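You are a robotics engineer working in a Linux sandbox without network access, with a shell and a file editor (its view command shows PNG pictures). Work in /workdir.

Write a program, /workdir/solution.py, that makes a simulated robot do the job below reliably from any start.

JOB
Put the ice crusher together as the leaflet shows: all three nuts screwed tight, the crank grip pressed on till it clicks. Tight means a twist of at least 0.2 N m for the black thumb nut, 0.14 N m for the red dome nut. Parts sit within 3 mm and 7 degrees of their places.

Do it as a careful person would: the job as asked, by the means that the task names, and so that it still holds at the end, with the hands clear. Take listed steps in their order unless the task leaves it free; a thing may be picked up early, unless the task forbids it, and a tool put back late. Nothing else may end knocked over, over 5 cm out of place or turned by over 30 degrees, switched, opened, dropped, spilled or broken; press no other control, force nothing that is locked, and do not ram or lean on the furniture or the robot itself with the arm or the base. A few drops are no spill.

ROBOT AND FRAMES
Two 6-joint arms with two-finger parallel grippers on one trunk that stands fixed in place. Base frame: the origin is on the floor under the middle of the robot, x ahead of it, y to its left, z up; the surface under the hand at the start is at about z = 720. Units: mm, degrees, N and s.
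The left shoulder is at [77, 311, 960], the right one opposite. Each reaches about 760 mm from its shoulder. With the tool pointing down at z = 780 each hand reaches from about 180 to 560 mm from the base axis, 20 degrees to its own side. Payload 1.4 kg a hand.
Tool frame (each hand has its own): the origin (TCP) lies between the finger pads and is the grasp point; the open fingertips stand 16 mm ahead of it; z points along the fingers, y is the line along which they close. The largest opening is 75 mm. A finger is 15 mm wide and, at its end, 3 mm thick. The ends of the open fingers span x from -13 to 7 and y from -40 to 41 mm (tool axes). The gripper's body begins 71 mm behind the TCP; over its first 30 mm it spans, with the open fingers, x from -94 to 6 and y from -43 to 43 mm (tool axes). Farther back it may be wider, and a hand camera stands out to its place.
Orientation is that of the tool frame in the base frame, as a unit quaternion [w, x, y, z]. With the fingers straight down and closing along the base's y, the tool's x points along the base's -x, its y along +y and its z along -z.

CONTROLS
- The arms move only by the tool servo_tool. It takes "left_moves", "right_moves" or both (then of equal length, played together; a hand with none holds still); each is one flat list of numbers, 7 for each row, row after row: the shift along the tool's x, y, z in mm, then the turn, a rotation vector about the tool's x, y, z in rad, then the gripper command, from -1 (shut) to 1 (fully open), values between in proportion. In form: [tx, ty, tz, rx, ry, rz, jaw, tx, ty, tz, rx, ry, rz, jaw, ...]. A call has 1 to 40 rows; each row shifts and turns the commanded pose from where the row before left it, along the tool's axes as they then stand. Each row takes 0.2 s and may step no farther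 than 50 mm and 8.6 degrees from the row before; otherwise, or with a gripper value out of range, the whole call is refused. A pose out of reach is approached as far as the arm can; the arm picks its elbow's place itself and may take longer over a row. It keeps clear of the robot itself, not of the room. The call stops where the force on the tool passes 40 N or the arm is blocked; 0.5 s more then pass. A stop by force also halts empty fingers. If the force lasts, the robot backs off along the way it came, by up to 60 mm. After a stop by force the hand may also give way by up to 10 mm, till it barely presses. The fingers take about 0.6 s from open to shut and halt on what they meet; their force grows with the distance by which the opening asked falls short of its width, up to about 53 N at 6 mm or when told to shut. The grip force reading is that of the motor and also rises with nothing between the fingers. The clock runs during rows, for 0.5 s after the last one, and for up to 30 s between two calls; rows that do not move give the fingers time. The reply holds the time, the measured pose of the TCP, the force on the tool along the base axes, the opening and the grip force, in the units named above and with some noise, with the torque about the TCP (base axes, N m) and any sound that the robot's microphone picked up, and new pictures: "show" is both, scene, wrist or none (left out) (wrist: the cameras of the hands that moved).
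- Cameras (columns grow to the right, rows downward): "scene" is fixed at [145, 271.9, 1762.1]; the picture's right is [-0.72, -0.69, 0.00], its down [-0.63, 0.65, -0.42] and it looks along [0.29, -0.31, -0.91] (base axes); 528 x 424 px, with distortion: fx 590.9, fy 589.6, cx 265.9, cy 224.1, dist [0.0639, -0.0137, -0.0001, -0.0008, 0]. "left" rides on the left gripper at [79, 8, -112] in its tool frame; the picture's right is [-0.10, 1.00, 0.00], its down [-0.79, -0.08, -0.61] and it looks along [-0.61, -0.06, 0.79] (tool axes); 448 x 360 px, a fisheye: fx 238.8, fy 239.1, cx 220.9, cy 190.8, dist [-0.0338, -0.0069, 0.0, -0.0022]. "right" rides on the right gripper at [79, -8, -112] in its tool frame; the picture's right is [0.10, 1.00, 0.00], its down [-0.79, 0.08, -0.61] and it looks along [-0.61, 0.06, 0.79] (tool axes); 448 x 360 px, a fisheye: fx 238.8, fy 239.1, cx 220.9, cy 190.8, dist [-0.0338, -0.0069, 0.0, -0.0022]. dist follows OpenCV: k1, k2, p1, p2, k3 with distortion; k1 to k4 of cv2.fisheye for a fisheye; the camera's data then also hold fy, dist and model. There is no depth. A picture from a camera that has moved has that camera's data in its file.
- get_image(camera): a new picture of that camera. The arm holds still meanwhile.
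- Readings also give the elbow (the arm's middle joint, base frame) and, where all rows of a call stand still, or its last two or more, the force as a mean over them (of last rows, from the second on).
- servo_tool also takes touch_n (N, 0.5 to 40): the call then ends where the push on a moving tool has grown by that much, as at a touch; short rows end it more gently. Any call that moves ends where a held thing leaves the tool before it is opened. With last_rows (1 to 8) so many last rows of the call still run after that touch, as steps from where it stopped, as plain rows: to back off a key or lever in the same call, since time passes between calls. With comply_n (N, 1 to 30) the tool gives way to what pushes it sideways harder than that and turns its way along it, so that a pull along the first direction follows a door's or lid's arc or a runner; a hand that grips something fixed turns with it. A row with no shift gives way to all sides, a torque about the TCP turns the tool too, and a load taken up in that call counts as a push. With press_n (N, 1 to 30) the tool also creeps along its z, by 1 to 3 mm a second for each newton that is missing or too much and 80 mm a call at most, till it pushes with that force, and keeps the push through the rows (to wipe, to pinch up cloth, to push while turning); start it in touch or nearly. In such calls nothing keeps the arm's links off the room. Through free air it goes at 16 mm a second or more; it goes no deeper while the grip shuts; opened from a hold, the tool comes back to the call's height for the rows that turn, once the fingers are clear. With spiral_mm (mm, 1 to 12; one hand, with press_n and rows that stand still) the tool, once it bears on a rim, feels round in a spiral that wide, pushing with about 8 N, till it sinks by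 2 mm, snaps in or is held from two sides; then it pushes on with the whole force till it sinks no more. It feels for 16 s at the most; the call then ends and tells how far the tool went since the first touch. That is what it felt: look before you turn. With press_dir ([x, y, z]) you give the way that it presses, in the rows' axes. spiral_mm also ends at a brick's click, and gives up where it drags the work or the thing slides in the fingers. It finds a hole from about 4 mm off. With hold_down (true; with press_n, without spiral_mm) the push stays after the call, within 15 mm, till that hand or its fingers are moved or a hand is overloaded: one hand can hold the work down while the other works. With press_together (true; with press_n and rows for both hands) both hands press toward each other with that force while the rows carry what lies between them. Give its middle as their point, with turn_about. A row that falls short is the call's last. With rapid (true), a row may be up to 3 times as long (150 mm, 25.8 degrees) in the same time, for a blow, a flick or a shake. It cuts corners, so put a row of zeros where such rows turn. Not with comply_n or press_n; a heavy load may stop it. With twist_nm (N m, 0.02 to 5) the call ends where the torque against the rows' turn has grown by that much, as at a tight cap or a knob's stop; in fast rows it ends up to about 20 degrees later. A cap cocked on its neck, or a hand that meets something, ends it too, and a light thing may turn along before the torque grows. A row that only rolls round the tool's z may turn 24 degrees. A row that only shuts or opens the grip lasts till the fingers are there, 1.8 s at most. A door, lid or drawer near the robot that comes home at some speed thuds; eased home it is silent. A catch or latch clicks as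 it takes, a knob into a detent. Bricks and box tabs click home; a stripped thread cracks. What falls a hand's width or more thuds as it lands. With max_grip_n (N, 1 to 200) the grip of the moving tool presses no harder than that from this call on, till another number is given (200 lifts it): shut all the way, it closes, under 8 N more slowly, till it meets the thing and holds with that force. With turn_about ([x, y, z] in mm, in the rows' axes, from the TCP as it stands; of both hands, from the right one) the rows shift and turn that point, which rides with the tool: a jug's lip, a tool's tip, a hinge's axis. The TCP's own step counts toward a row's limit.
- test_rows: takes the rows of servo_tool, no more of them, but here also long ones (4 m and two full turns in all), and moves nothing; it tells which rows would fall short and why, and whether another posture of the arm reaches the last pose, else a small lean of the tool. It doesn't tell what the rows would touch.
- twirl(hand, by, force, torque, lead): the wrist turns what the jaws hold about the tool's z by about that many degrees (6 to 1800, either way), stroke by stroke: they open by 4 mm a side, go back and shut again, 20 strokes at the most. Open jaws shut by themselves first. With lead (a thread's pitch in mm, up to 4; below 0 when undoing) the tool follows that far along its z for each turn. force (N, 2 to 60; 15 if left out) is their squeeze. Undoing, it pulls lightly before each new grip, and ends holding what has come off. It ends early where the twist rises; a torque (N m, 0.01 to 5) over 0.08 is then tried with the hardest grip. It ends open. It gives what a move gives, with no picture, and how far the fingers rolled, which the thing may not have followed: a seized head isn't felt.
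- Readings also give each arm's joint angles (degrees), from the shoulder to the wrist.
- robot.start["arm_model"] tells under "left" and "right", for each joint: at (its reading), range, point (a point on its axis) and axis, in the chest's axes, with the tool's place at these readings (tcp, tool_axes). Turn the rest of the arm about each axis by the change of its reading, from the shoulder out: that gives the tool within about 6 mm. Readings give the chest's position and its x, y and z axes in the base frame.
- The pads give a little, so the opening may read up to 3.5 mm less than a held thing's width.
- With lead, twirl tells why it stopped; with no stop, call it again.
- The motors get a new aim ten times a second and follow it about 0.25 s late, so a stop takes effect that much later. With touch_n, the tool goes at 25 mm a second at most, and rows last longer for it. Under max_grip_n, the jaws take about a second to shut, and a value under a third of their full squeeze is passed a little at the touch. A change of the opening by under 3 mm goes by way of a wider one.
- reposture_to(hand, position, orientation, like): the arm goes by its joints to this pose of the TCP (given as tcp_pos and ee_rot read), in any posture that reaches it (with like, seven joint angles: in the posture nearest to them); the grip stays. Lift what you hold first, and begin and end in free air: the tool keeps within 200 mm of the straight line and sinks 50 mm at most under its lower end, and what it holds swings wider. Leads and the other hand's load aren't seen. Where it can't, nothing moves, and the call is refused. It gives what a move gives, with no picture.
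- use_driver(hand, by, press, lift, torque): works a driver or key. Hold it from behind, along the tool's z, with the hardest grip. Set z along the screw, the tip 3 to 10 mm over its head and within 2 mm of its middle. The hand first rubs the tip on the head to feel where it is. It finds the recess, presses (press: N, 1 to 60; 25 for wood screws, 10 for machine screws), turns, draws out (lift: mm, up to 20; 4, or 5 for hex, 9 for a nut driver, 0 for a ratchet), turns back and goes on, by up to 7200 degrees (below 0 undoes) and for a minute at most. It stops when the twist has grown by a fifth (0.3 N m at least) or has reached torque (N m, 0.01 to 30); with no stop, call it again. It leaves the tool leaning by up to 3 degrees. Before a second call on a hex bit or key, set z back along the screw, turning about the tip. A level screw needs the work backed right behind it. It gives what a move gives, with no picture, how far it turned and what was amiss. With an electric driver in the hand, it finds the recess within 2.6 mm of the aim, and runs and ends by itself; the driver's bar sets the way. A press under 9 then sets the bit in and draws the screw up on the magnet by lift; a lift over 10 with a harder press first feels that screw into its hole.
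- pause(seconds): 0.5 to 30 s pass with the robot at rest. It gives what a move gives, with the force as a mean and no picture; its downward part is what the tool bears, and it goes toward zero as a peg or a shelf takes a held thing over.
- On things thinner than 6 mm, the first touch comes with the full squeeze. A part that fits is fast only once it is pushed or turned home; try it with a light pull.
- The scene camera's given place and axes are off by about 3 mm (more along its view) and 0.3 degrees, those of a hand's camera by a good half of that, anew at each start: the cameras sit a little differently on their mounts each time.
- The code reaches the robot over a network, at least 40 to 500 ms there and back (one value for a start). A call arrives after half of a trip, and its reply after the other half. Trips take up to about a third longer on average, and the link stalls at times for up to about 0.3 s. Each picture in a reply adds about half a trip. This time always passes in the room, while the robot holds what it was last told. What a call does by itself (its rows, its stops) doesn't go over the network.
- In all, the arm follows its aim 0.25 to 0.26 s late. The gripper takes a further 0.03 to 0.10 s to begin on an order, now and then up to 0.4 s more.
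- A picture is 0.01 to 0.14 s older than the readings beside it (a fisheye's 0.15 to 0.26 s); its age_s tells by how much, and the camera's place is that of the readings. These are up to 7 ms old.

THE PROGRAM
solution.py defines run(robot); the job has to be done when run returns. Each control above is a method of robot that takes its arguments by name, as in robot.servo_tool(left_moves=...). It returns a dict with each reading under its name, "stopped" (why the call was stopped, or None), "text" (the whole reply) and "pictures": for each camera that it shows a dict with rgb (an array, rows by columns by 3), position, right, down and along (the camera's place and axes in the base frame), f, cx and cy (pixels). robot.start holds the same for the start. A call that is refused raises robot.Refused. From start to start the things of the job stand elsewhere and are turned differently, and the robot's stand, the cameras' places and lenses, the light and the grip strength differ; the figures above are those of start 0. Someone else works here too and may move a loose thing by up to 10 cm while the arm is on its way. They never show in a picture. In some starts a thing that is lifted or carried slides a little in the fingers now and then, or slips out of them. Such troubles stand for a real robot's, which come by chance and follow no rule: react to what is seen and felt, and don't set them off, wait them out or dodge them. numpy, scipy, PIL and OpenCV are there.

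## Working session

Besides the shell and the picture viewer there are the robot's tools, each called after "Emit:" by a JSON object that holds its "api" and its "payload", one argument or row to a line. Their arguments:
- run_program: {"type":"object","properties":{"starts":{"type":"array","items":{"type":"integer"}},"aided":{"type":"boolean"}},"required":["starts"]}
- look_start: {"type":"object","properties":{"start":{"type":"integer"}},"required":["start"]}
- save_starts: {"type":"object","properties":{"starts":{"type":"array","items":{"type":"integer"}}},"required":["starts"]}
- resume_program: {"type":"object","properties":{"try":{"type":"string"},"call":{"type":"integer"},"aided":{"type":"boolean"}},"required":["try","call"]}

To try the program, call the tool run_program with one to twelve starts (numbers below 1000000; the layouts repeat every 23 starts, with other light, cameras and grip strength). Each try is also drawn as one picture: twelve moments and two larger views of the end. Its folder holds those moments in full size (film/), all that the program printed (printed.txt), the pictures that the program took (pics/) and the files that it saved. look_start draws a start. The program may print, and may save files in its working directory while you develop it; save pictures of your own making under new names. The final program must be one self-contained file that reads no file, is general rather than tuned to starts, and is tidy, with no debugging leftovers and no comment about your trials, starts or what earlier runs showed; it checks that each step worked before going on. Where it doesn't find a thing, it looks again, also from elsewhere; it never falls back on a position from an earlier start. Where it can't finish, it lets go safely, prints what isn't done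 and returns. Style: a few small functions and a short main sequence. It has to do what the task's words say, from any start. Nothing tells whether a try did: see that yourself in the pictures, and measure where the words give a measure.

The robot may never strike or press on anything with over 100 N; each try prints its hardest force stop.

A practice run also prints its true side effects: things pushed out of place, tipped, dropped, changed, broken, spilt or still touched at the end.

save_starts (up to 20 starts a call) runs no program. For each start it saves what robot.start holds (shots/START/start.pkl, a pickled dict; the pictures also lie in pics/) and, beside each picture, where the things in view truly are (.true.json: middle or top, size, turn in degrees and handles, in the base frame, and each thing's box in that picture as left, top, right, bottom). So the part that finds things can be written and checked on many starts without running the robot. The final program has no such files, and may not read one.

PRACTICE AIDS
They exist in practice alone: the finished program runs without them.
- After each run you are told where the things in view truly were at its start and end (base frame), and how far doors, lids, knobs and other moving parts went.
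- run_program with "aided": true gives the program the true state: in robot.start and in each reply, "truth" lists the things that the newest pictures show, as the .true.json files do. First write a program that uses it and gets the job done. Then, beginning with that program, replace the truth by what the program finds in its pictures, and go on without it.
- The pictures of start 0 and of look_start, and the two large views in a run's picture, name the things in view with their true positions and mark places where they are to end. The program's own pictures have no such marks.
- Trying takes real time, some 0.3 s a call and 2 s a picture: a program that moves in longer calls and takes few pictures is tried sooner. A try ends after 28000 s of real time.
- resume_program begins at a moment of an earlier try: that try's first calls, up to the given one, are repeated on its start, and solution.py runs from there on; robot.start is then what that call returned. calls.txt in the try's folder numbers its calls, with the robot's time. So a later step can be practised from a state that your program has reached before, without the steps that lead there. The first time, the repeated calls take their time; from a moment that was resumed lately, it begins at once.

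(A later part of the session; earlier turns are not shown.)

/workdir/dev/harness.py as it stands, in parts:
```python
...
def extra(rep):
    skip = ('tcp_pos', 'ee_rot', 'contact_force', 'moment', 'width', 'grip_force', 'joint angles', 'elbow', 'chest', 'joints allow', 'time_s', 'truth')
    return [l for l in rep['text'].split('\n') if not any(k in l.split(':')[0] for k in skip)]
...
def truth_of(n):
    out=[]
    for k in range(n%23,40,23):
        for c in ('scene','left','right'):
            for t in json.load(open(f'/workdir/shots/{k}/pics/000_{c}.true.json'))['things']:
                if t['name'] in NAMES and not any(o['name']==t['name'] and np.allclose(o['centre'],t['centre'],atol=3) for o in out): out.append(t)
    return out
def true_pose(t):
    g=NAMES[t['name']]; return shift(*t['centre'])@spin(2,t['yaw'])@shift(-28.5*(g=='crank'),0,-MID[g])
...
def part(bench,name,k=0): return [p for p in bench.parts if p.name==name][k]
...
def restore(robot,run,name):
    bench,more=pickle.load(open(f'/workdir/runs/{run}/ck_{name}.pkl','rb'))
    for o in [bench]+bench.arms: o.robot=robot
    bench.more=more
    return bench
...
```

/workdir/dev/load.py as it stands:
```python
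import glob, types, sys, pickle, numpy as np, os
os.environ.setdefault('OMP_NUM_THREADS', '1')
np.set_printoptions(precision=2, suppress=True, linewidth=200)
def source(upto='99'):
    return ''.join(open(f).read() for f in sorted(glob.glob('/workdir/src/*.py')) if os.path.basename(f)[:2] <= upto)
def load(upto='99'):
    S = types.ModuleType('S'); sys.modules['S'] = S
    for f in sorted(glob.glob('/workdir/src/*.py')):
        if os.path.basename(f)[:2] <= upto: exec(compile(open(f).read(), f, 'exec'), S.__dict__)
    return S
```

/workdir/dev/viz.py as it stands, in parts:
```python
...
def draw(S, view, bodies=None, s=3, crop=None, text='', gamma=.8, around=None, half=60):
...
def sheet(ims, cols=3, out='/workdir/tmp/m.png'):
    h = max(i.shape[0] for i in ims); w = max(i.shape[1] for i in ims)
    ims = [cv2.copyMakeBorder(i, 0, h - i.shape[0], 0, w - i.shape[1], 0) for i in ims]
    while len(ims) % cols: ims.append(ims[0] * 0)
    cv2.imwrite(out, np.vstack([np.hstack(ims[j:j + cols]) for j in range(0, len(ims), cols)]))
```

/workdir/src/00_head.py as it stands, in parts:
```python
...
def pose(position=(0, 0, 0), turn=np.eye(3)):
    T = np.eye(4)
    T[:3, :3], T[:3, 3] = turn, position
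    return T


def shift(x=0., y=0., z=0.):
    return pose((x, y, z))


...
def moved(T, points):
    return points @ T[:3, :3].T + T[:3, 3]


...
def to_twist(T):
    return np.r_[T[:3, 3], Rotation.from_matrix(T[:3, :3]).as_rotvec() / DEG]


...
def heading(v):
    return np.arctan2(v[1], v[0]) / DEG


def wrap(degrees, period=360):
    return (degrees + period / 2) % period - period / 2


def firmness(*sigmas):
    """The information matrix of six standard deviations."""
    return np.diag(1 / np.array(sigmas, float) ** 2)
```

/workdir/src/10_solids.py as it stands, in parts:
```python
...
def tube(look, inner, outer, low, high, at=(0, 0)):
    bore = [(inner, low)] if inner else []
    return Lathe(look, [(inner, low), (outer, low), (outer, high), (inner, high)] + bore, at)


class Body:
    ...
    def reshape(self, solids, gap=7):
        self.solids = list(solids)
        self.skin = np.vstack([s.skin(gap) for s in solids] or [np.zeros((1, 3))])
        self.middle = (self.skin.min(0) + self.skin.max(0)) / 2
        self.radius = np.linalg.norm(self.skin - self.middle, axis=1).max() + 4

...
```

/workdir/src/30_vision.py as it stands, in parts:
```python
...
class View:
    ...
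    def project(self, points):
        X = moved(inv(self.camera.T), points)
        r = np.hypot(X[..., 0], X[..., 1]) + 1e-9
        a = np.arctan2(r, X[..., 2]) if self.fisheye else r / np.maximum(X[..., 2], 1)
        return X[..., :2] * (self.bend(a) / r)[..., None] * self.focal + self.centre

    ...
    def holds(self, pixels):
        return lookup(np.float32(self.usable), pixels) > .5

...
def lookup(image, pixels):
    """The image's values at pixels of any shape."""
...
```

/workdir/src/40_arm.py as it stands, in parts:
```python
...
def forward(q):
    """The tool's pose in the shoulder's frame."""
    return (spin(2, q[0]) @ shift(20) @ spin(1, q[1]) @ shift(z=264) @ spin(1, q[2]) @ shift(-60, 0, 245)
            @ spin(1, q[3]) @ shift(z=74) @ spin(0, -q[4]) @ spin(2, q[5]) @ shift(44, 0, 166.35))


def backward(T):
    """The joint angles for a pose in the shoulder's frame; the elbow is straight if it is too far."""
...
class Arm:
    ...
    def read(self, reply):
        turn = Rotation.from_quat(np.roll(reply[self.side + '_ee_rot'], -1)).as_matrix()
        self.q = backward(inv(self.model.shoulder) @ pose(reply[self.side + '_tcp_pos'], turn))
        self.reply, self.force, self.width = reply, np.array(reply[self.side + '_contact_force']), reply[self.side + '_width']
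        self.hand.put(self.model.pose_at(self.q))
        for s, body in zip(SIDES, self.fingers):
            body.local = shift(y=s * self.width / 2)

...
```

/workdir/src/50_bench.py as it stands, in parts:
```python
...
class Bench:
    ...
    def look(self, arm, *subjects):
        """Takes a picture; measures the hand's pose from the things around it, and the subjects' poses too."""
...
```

View /workdir/tmp/m.png

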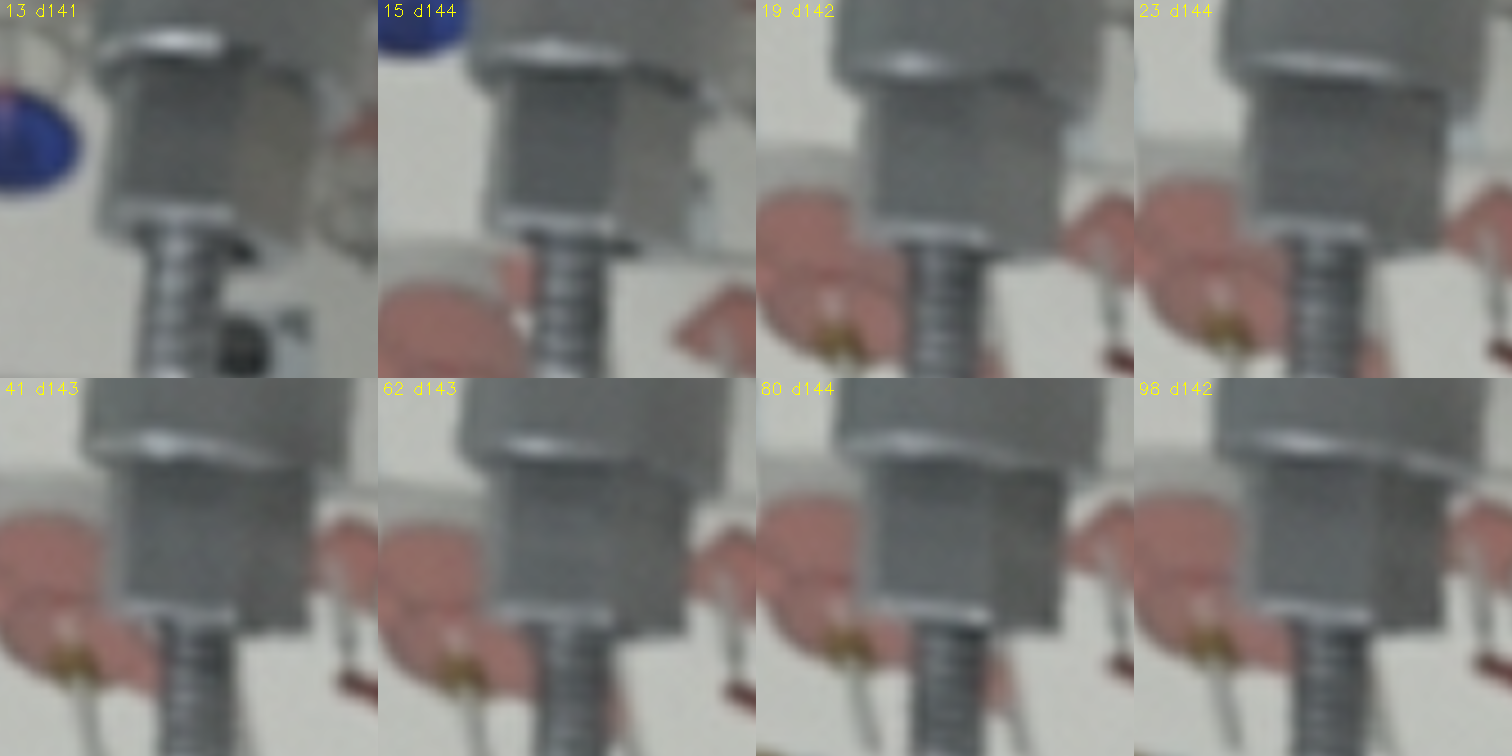

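```bash
cd /workdir; cat > dev/t_c5.py <<'E'
from exp2 import *
class Fake:
    def get_image(s,camera): return s.rep
def corners(view,T):
    """How much the colour steps down the flank, for each heading of a corner."""
    toward=heading(view.camera.T[:2,3]-T[:2,3]); a=np.arange(60.); a=toward+wrap(a-toward,60)
    def flank(a):
        P=np.stack(np.broadcast_arrays(7.8*np.cos(a*DEG),7.8*np.sin(a*DEG),np.arange(89.5,96)[:,None]),-1)+T[:3,3]
        return np.median(lookup(view.rgb,view.project(P)),axis=0)
    return np.linalg.norm(flank(a+7)-flank(a-7),axis=1)
for run,lo in (('017',0),('019',0),('020',0)):
  r=Fake(); b=restore(r,'017_start23','crank_over'); st=part(b,'stand'); ro=part(b,'rotor'); p=part(b,'crank'); p.reshape(SHAPES['crank']); ims=[]
  L=pickle.load(open(f'/workdir/runs/{run}_start23/log.pkl','rb')); pics=[i for i,e in enumerate(L) if e['call']=='get_image']
  for i in pics[:30 if run=='017' else 9]:
    e=L[i]; side=e['kw']['camera']; arm=b.arms[side=='right']; arm.read([x for x in L[:i] if x['call']!='get_image'][-1]['rep']); r.rep=e['rep']
    t=[t for t in e['rep']['truth'] if 'rotor' in t['name']]; lid=[t for t in e['rep']['truth'] if 'lid' in t['name']]
    if not t or i>170: continue
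    keep=b.parts; b.parts=[x for x in keep if (x.name!='lid' or (lid and abs(lid[0]['centre'][2]-909)<2)) and (x.name!='crank' or arm.width<30)]
    v=b.look(arm,st); b.parts=keep
    d=v.camera.T[:3,3]-[482,14,930]
    if np.linalg.norm(d)<260 and v.holds(v.project(np.array([[482,14,935.]])))[0]:
        c=corners(v,ro.T); print(run,i,'d %.0f el %.0f'%(np.linalg.norm(d),np.arcsin(d[2]/np.linalg.norm(d))/DEG),'err',wrap(c.argmax()-30-t[0]['yaw'],60),'max %.1f med %.1f'%(c.max(),np.median(c)),'rel %.0f'%wrap(t[0]['yaw']+30-heading(d),60))
E
cd dev; python3 t_c5.py
```

```text
017 13 d 143 el 18 err 2.0 max 17.4 med 4.4 rel -14
017 15 d 145 el 13 err -3.0 max 21.6 med 2.9 rel -14
017 19 d 143 el 9 err -2.0 max 12.0 med 3.4 rel -14
017 23 d 144 el 9 err -16.0 max 8.6 med 2.5 rel -14
017 41 d 144 el 7 err -15.0 max 11.8 med 3.6 rel -15
017 62 d 144 el 7 err -16.0 max 10.9 med 3.8 rel -14
017 80 d 144 el 6 err -7.0 max 14.8 med 2.2 rel -14
017 98 d 143 el 6 err -10.0 max 17.0 med 4.1 rel -15
017 124 d 207 el 21 err 8.0 max 13.7 med 5.3 rel 22
017 134 d 178 el 44 err 2.0 max 9.9 med 3.2 rel -6
017 138 d 158 el 34 err -18.0 max 7.8 med 3.1 rel -8
017 141 d 153 el 31 err -23.0 max 2.3 med 1.1 rel -8
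017 145 d 171 el 41 err 1.0 max 10.0 med 3.2 rel -8
017 157 d 181 el 40 err 19.0 max 5.1 med 1.7 rel 12
017 160 d 160 el 36 err 5.0 max 10.4 med 3.1 rel 12
017 165 d 156 el 34 err 2.0 max 18.7 med 3.4 rel 13
017 167 d 154 el 34 err 8.0 max 6.7 med 3.0 rel -21
017 169 d 154 el 33 err 7.0 max 18.7 med 3.9 rel -15
019 3 d 159 el 36 err 8.0 max 11.9 med 3.7 rel -6
019 8 d 154 el 34 err 8.0 max 9.5 med 4.6 rel -6
019 14 d 157 el 34 err 7.0 max 9.0 med 4.2 rel -5
019 21 d 153 el 33 err 12.0 max 7.9 med 2.7 rel -6
019 27 d 157 el 35 err 7.0 max 8.7 med 4.0 rel -10
019 35 d 156 el 33 err 7.0 max 22.2 med 3.6 rel -10
019 38 d 156 el 33 err 6.0 max 11.9 med 3.5 rel -2
019 46 d 154 el 32 err 6.0 max 12.2 med 3.8 rel -3
019 52 d 157 el 33 err 5.0 max 12.3 med 3.7 rel -13
020 3 d 158 el 35 err 8.0 max 19.5 med 4.5 rel -6
020 10 d 154 el 34 err 12.0 max 9.0 med 4.9 rel -7
020 19 d 152 el 31 err -13.0 max 7.8 med 5.1 rel -6
020 25 d 160 el 34 err 2.0 max 11.2 med 3.1 rel -6
020 28 d 157 el 32 err 3.0 max 8.9 med 4.1 rel -6
020 37 d 156 el 32 err -24.0 max 15.8 med 8.1 rel -6
020 40 d 151 el 30 err -7.0 max 6.0 med 4.5 rel -7
020 45 d 161 el 34 err 1.0 max 11.0 med 3.4 rel -13
020 52 d 155 el 33 err 6.0 max 11.1 med 4.0 rel -14
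```

```bash
cd /workdir; python3 - <<'E'
s=open('dev/t_c5.py').read()
s=s.replace("c=corners(v,ro.T);","T0=ro.T; ro.put(ro.local,st,firmness(.7,.7,.5,.1,.1,.01)); L0=ro.local; fit([v],[ro],[ro],(3,2)); c=corners(v,ro.T); print((ro.T-T0)[:3,3],end=''); ims.append(viz.draw(S,v,[ro],9,around=moved(ro.T,np.array([0,0,92.])),half=22,text=i)); ro.put(L0,st);")
s=s.replace("pics[:30 if run=='017' else 9]","pics[(11 if run=='017' else 0):30 if run=='017' else 9]").replace("ims=[]\n","ro.reshape([SHAPES['rotor'][0],tube('steel',0,7.2,87.5,97.7)])\n").replace("for run,lo in","ims=[]\nfor run,lo in")+"viz.sheet(ims[:24:2],4)\n"
open('dev/t_c5.py','w').write(s)
E
rm -f tmp/m.png; cd dev; python3 t_c5.py
```

```text
[0.37 0.1  0.06]017 124 d 207 el 21 err 8.0 max 21.3 med 3.6 rel 22
[-0.12  0.31 -0.1 ]017 134 d 178 el 44 err 3.0 max 8.7 med 3.8 rel -6
[-0.44 -0.27 -0.08]017 138 d 158 el 34 err -22.0 max 7.8 med 2.6 rel -8
[-0.3  -0.22 -0.04]017 141 d 153 el 31 err -23.0 max 2.2 med 1.2 rel -8
[0.31 0.36 0.03]017 145 d 171 el 41 err 5.0 max 9.8 med 2.9 rel -8
[ 0.15 -0.3  -0.13]017 157 d 181 el 40 err 4.0 max 2.7 med 1.6 rel 12
[ 0.14 -0.22 -0.04]017 160 d 160 el 36 err 3.0 max 10.0 med 3.0 rel 12
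[ 0.14 -0.27 -0.12]017 165 d 156 el 34 err 0.0 max 19.1 med 3.5 rel 13
[ 0.48 -0.52 -0.32]017 167 d 154 el 34 err 15.0 max 8.1 med 4.4 rel -21
[-0.02 -0.64 -0.23]017 169 d 154 el 33 err 2.0 max 20.2 med 4.4 rel -15
[ 0.62 -0.19 -0.06]019 3 d 159 el 36 err 3.0 max 12.7 med 3.9 rel -6
[ 0.84 -0.21 -0.05]019 8 d 154 el 34 err 1.0 max 9.6 med 4.2 rel -6
[ 0.61 -0.15 -0.04]019 14 d 157 el 34 err 3.0 max 9.1 med 4.2 rel -5
[ 0.75 -0.21 -0.08]019 21 d 153 el 33 err 2.0 max 8.1 med 2.5 rel -6
[ 0.68 -0.16 -0.07]019 27 d 157 el 35 err 0.0 max 9.1 med 3.9 rel -10
[ 0.76 -0.18 -0.12]019 35 d 156 el 33 err 1.0 max 21.9 med 3.2 rel -10
[ 0.59 -0.15 -0.03]019 38 d 156 el 33 err 2.0 max 12.1 med 4.0 rel -2
[ 0.83 -0.35 -0.12]019 46 d 154 el 32 err 0.0 max 11.6 med 3.9 rel -3
[ 0.67 -0.17 -0.11]019 52 d 157 el 33 err 0.0 max 12.7 med 4.7 rel -13
[ 0.51 -0.09 -0.06]020 3 d 158 el 35 err 4.0 max 19.4 med 4.3 rel -6
[ 0.63 -0.17 -0.08]020 10 d 154 el 34 err 7.0 max 9.1 med 4.9 rel -7
[0. 0. 0.]020 19 d 152 el 31 err -14.0 max 7.7 med 5.1 rel -6
[ 0.52 -0.19 -0.06]020 25 d 160 el 34 err 1.0 max 11.2 med 3.2 rel -6
[ 0.51 -0.16 -0.11]020 28 d 157 el 32 err -1.0 max 8.4 med 4.3 rel -6
[ 0.18 -0.4  -0.24]020 37 d 156 el 32 err 2.0 max 17.5 med 5.7 rel -6
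[0. 0. 0.]020 40 d 151 el 30 err -7.0 max 6.0 med 4.5 rel -7
[ 0.43 -0.19 -0.1 ]020 45 d 161 el 34 err -3.0 max 11.3 med 3.8 rel -13
[ 0.47 -0.23 -0.17]020 52 d 155 el 33 err 0.0 max 11.0 med 4.3 rel -14
```

View /workdir/tmp/m.png

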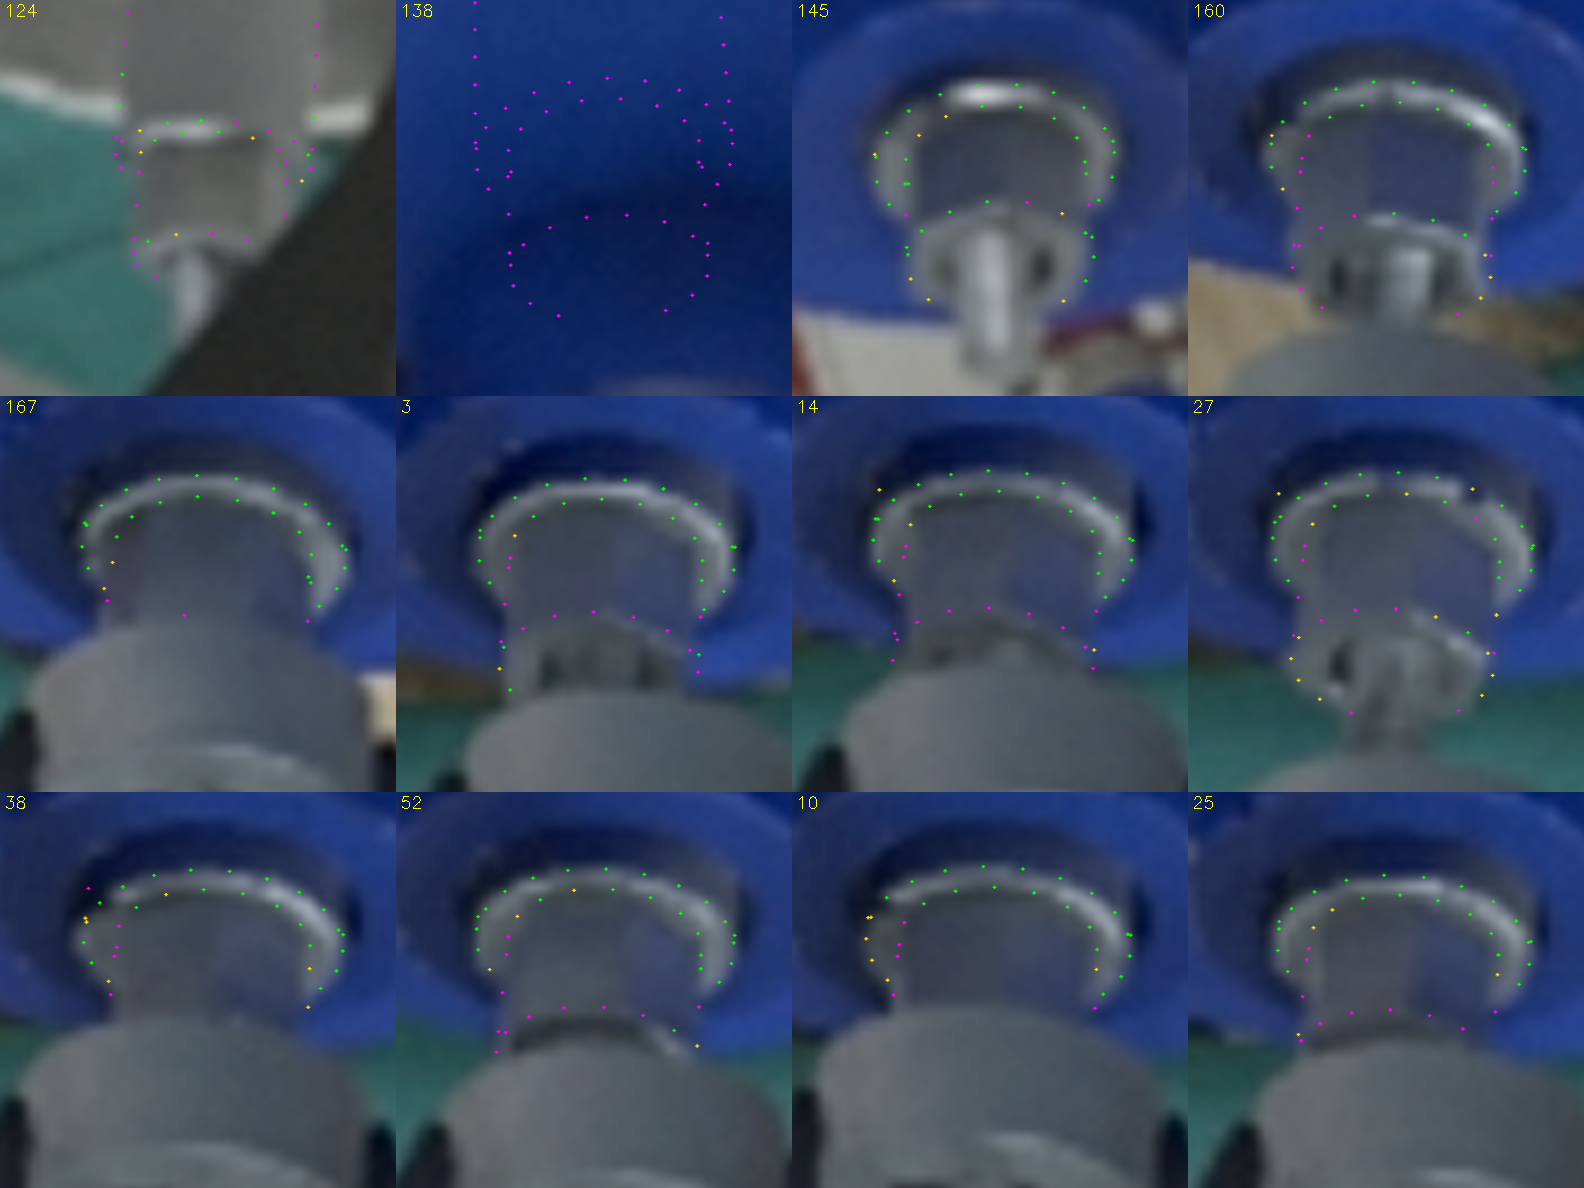

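```bash
cd /workdir; cat > dev/t_l.py <<'E'
from harness import *
P=[];H=[]
for n in range(23):
    ts=truth_of(n); B=[true_pose(t) for t in ts if 'board' in t['name']][0]; s=pickle.load(open(f'/workdir/shots/{n}/start.pkl','rb'))
    p=np.array([moved(inv(B),np.array(t['centre'])) for t in ts]); P.append(p)
    print(n,len(ts),'board',B[:2,3],'%.0f'%heading(B[:2,0]),'x',p[:,0].min().round(),p[:,0].max().round(),'y',p[:,1].min().round(),p[:,1].max().round(),'L',np.round(s['left_tcp_pos']),'R',np.round(s['right_tcp_pos']),'cam',np.round(s['pictures']['scene']['position']))
for side,sg in (('left',1),('right',-1)):
    r=pickle.load(open('/workdir/runs/012_start23/log.pkl','rb'))[3 if sg>0 else 8]['rep']
    print(r[side+'_joint angles'],backward(inv(shift(60,300*sg,960))@pose(r[side+'_tcp_pos'],Rotation.from_quat(r[side+'_ee_rot'],scalar_first=True).as_matrix())))
E
cd dev; python3 t_l.py
```

```text
0 14 board [422.  14.] -90 x -245.0 245.0 y -186.0 196.0 L [ 259.  466. 1015.] R [ 351. -178.  955.] cam [ 145.  272. 1762.]
1 14 board [422. -36.] -90 x -387.0 245.0 y -144.0 189.0 L [279. 440. 986.] R [ 290. -164.  977.] cam [  44.  439. 1609.]
2 14 board [422.  14.] -90 x -257.0 245.0 y -176.0 178.0 L [320.  84. 956.] R [ 372. -206.  954.] cam [ -34.  934. 1558.]
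3 14 board [ 415. -324.] -135 x -255.0 201.0 y -179.0 209.0 L [268. -32. 958.] R [ 257. -301. 1019.] cam [ 811.  646. 1506.]
4 14 board [372.  14.] -90 x -265.0 245.0 y -185.0 200.0 L [311. 119. 956.] R [ 307. -125.  956.] cam [ 244. -820. 1240.]
5 14 board [422.  14.] -90 x -245.0 245.0 y -187.0 187.0 L [314. 109. 955.] R [ 307. -126.  955.] cam [ 234.  636. 1452.]
6 14 board [ 415. -324.] -135 x -360.0 245.0 y -187.0 159.0 L [270. -32. 959.] R [ 288. -314.  991.] cam [ 732.  373. 1397.]
7 14 board [ 415. -253.] -135 x -245.0 245.0 y -171.0 186.0 L [315. 346. 955.] R [ 303. -345. 1005.] cam [ 690.  559. 1436.]
8 14 board [379. -76.] -135 x -290.0 245.0 y -185.0 204.0 L [271.  33. 958.] R [ 356. -308.  956.] cam [ 646.  683. 1373.]
9 14 board [422. -36.] -90 x -246.0 245.0 y -186.0 169.0 L [316. 103. 956.] R [ 335. -207.  955.] cam [ 320. -625. 1526.]
10 14 board [422.  14.] -90 x -298.0 245.0 y -181.0 179.0 L [315.  99. 955.] R [ 294. -155. 1025.] cam [ 236. -723. 1183.]
11 14 board [522.  14.] -90 x -245.0 260.0 y -186.0 208.0 L [ 274.  446. 1009.] R [ 377. -232.  955.] cam [ 226.  104. 1790.]
12 14 board [422. -36.] -90 x -245.0 245.0 y -179.0 195.0 L [305. 379. 954.] R [ 313. -341.  954.] cam [   -2. -1379.  1772.]
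13 14 board [472. -36.] -90 x -337.0 245.0 y -177.0 202.0 L [ 266.   65. 1003.] R [ 292. -158. 1022.] cam [ 156.  836. 1804.]
14 14 board [422.  14.] -90 x -245.0 245.0 y -124.0 169.0 L [323.  94. 954.] R [ 346. -189.  955.] cam [ 273.  605. 1416.]
15 14 board [522.  14.] -90 x -372.0 265.0 y -192.0 183.0 L [312. 114. 978.] R [ 309. -119.  956.] cam [ 147.  693. 1510.]
16 14 board [422.  14.] -90 x -245.0 245.0 y -142.0 190.0 L [315. 103. 955.] R [ 375. -250.  955.] cam [ 311.  682. 1402.]
17 14 board [ 415. -324.] -135 x -265.0 245.0 y -174.0 192.0 L [265. -53. 959.] R [ 316. -349. 1028.] cam [ 587.  791. 1501.]
18 14 board [422.  14.] -90 x -264.0 173.0 y -187.0 193.0 L [322. 229. 954.] R [268. -34. 956.] cam [  10.  922. 1613.]
19 14 board [522.  14.] -90 x -245.0 245.0 y -169.0 141.0 L [ 307.  125. 1002.] R [ 350. -181.  955.] cam [ 318. -136. 1763.]
20 14 board [ 415. -253.] -135 x -311.0 187.0 y -174.0 210.0 L [272.  19. 956.] R [ 309. -327.  954.] cam [ 739.  450. 1441.]
21 14 board [422.  14.] -90 x -307.0 245.0 y -175.0 179.0 L [304. 126. 957.] R [ 329. -216.  983.] cam [  83.  660. 1402.]
22 14 board [422.  14.] -90 x -292.0 245.0 y -175.0 198.0 L [307. 125. 955.] R [ 281. -180.  996.] cam [  -11. -1198.  1797.]Traceback (most recent call last):
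  File "/workdir/dev/t_l.py", line 9, in <module>
    print(r[side+'_joint angles'],backward(inv(shift(60,300*sg,960))@pose(r[side+'_tcp_pos'],Rotation.from_quat(r[side+'_ee_rot'],scalar_first=True).as_matrix())))
          ~^^^^^^^^^^^^^^^^^^^^^^
KeyError: 'left_joint angles'
```

```bash
cd /workdir; cat > dev/t_l.py <<'E'
from harness import *
L=[e['rep'] for e in pickle.load(open('/workdir/runs/012_start23/log.pkl','rb')) if e['call']!='get_image']
for side,sg in (('left',1),('right',-1)):
    E=[]
    for r in L:
        j=np.array(r[side+'_joint angles']); q=np.array([j[0],j[1],j[3],j[4],90-j[5],j[6]])*[-sg,1,1,1,-sg,-sg]
        T=pose(r[side+'_tcp_pos'],Rotation.from_quat(r[side+'_ee_rot'],scalar_first=True).as_matrix())
        E.append(np.r_[(shift(60,300*sg,960)@forward(q))[:3,3]-T[:3,3],to_twist(inv(shift(60,300*sg,960)@forward(q))@T)[3:]])
    print(side,np.mean(E,0),np.std(E,0))
import collections
c=collections.Counter()
for run in glob.glob('/workdir/runs/*/log.pkl'):
    for e in pickle.load(open(run,'rb')):
        r=e.get('rep',e)
        if r.get('stopped'): c[re.sub(r'[\d.]+','N',r['stopped'])[:230]]+=1
for k,v in c.items(): print(v,k)
print(list(L[0].keys()))
E
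cd dev; python3 t_l.py
```

```text
left [ 0.   -0.04 -0.04 -0.01 -0.   -0.02] [0.21 0.23 0.24 0.05 0.06 0.07]
right [ 0.   -0.   -0.09 -0.01 -0.   -0.  ] [0.21 0.23 0.27 0.07 0.05 0.05]
2 stopped in row N (right hand): the torque grew by the amount asked; the commanded pose is now the measured one
1 stopped in row N (right hand): the force on the tool passed its limit at N N (the readings are from after the stop); the commanded pose is now the measured one
2 stopped in row N (right hand): the held thing left the tool; the commanded pose is now the measured one
1 stopped in row N (left hand): the torque grew by the amount asked; the commanded pose is now the measured one
1 stopped in row N (left hand): it sank and bears again, or is held from two sides; the commanded pose is now the measured one
1 the jaws are shut, and hold nothing
1 stopped (right hand): the force on the tool passed its limit at N N (the readings are from after the stop); the commanded pose is now the measured one
1 stopped in row N (right hand): the force on the tool changed by as much as was asked; the commanded pose now lies on the row's line, as far along as the tool got
['stopped', 'text', 'time_s', 'left_tcp_pos', 'left_ee_rot', 'left_contact_force', 'left_mean force', 'left_moment', 'left_width', 'left_grip_force', 'left_joint angles', 'left_elbow', 'right_tcp_pos', 'right_ee_rot', 'right_contact_force', 'right_mean force', 'right_moment', 'right_width', 'right_grip_force', 'right_joint angles', 'right_elbow', "left joints allow a turn about the tool's z of", 'chest position', 'chest axes', 'truth', 'pictures']
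```

```bash
cd /workdir; cat > dev/t_l.py <<'E'
from harness import *
for run in sorted(glob.glob('/workdir/runs/*/log.pkl')):
    L=pickle.load(open(run,'rb'))
    for i,e in enumerate(L):
        r=e.get('rep',e)
        if r.get('stopped') and 'held thing' in r['stopped']: print(run,i,r['time_s'],r['right_tcp_pos'],r['right_width'],extra(r))
E
cd dev; python3 t_l.py | cut -c1-500
```

```text
/workdir/runs/014_start23/log.pkl 49 600.2 [497.2, -52.2, 894.9] 3.4 ['stopped in row 23 (right hand): the held thing left the tool; the commanded pose is now the measured one']
/workdir/runs/014_start23/log.pkl 53 616.8 [470.2, -43.0, 889.7] 8.1 ['stopped in row 19 (right hand): the held thing left the tool; the commanded pose is now the measured one']
```

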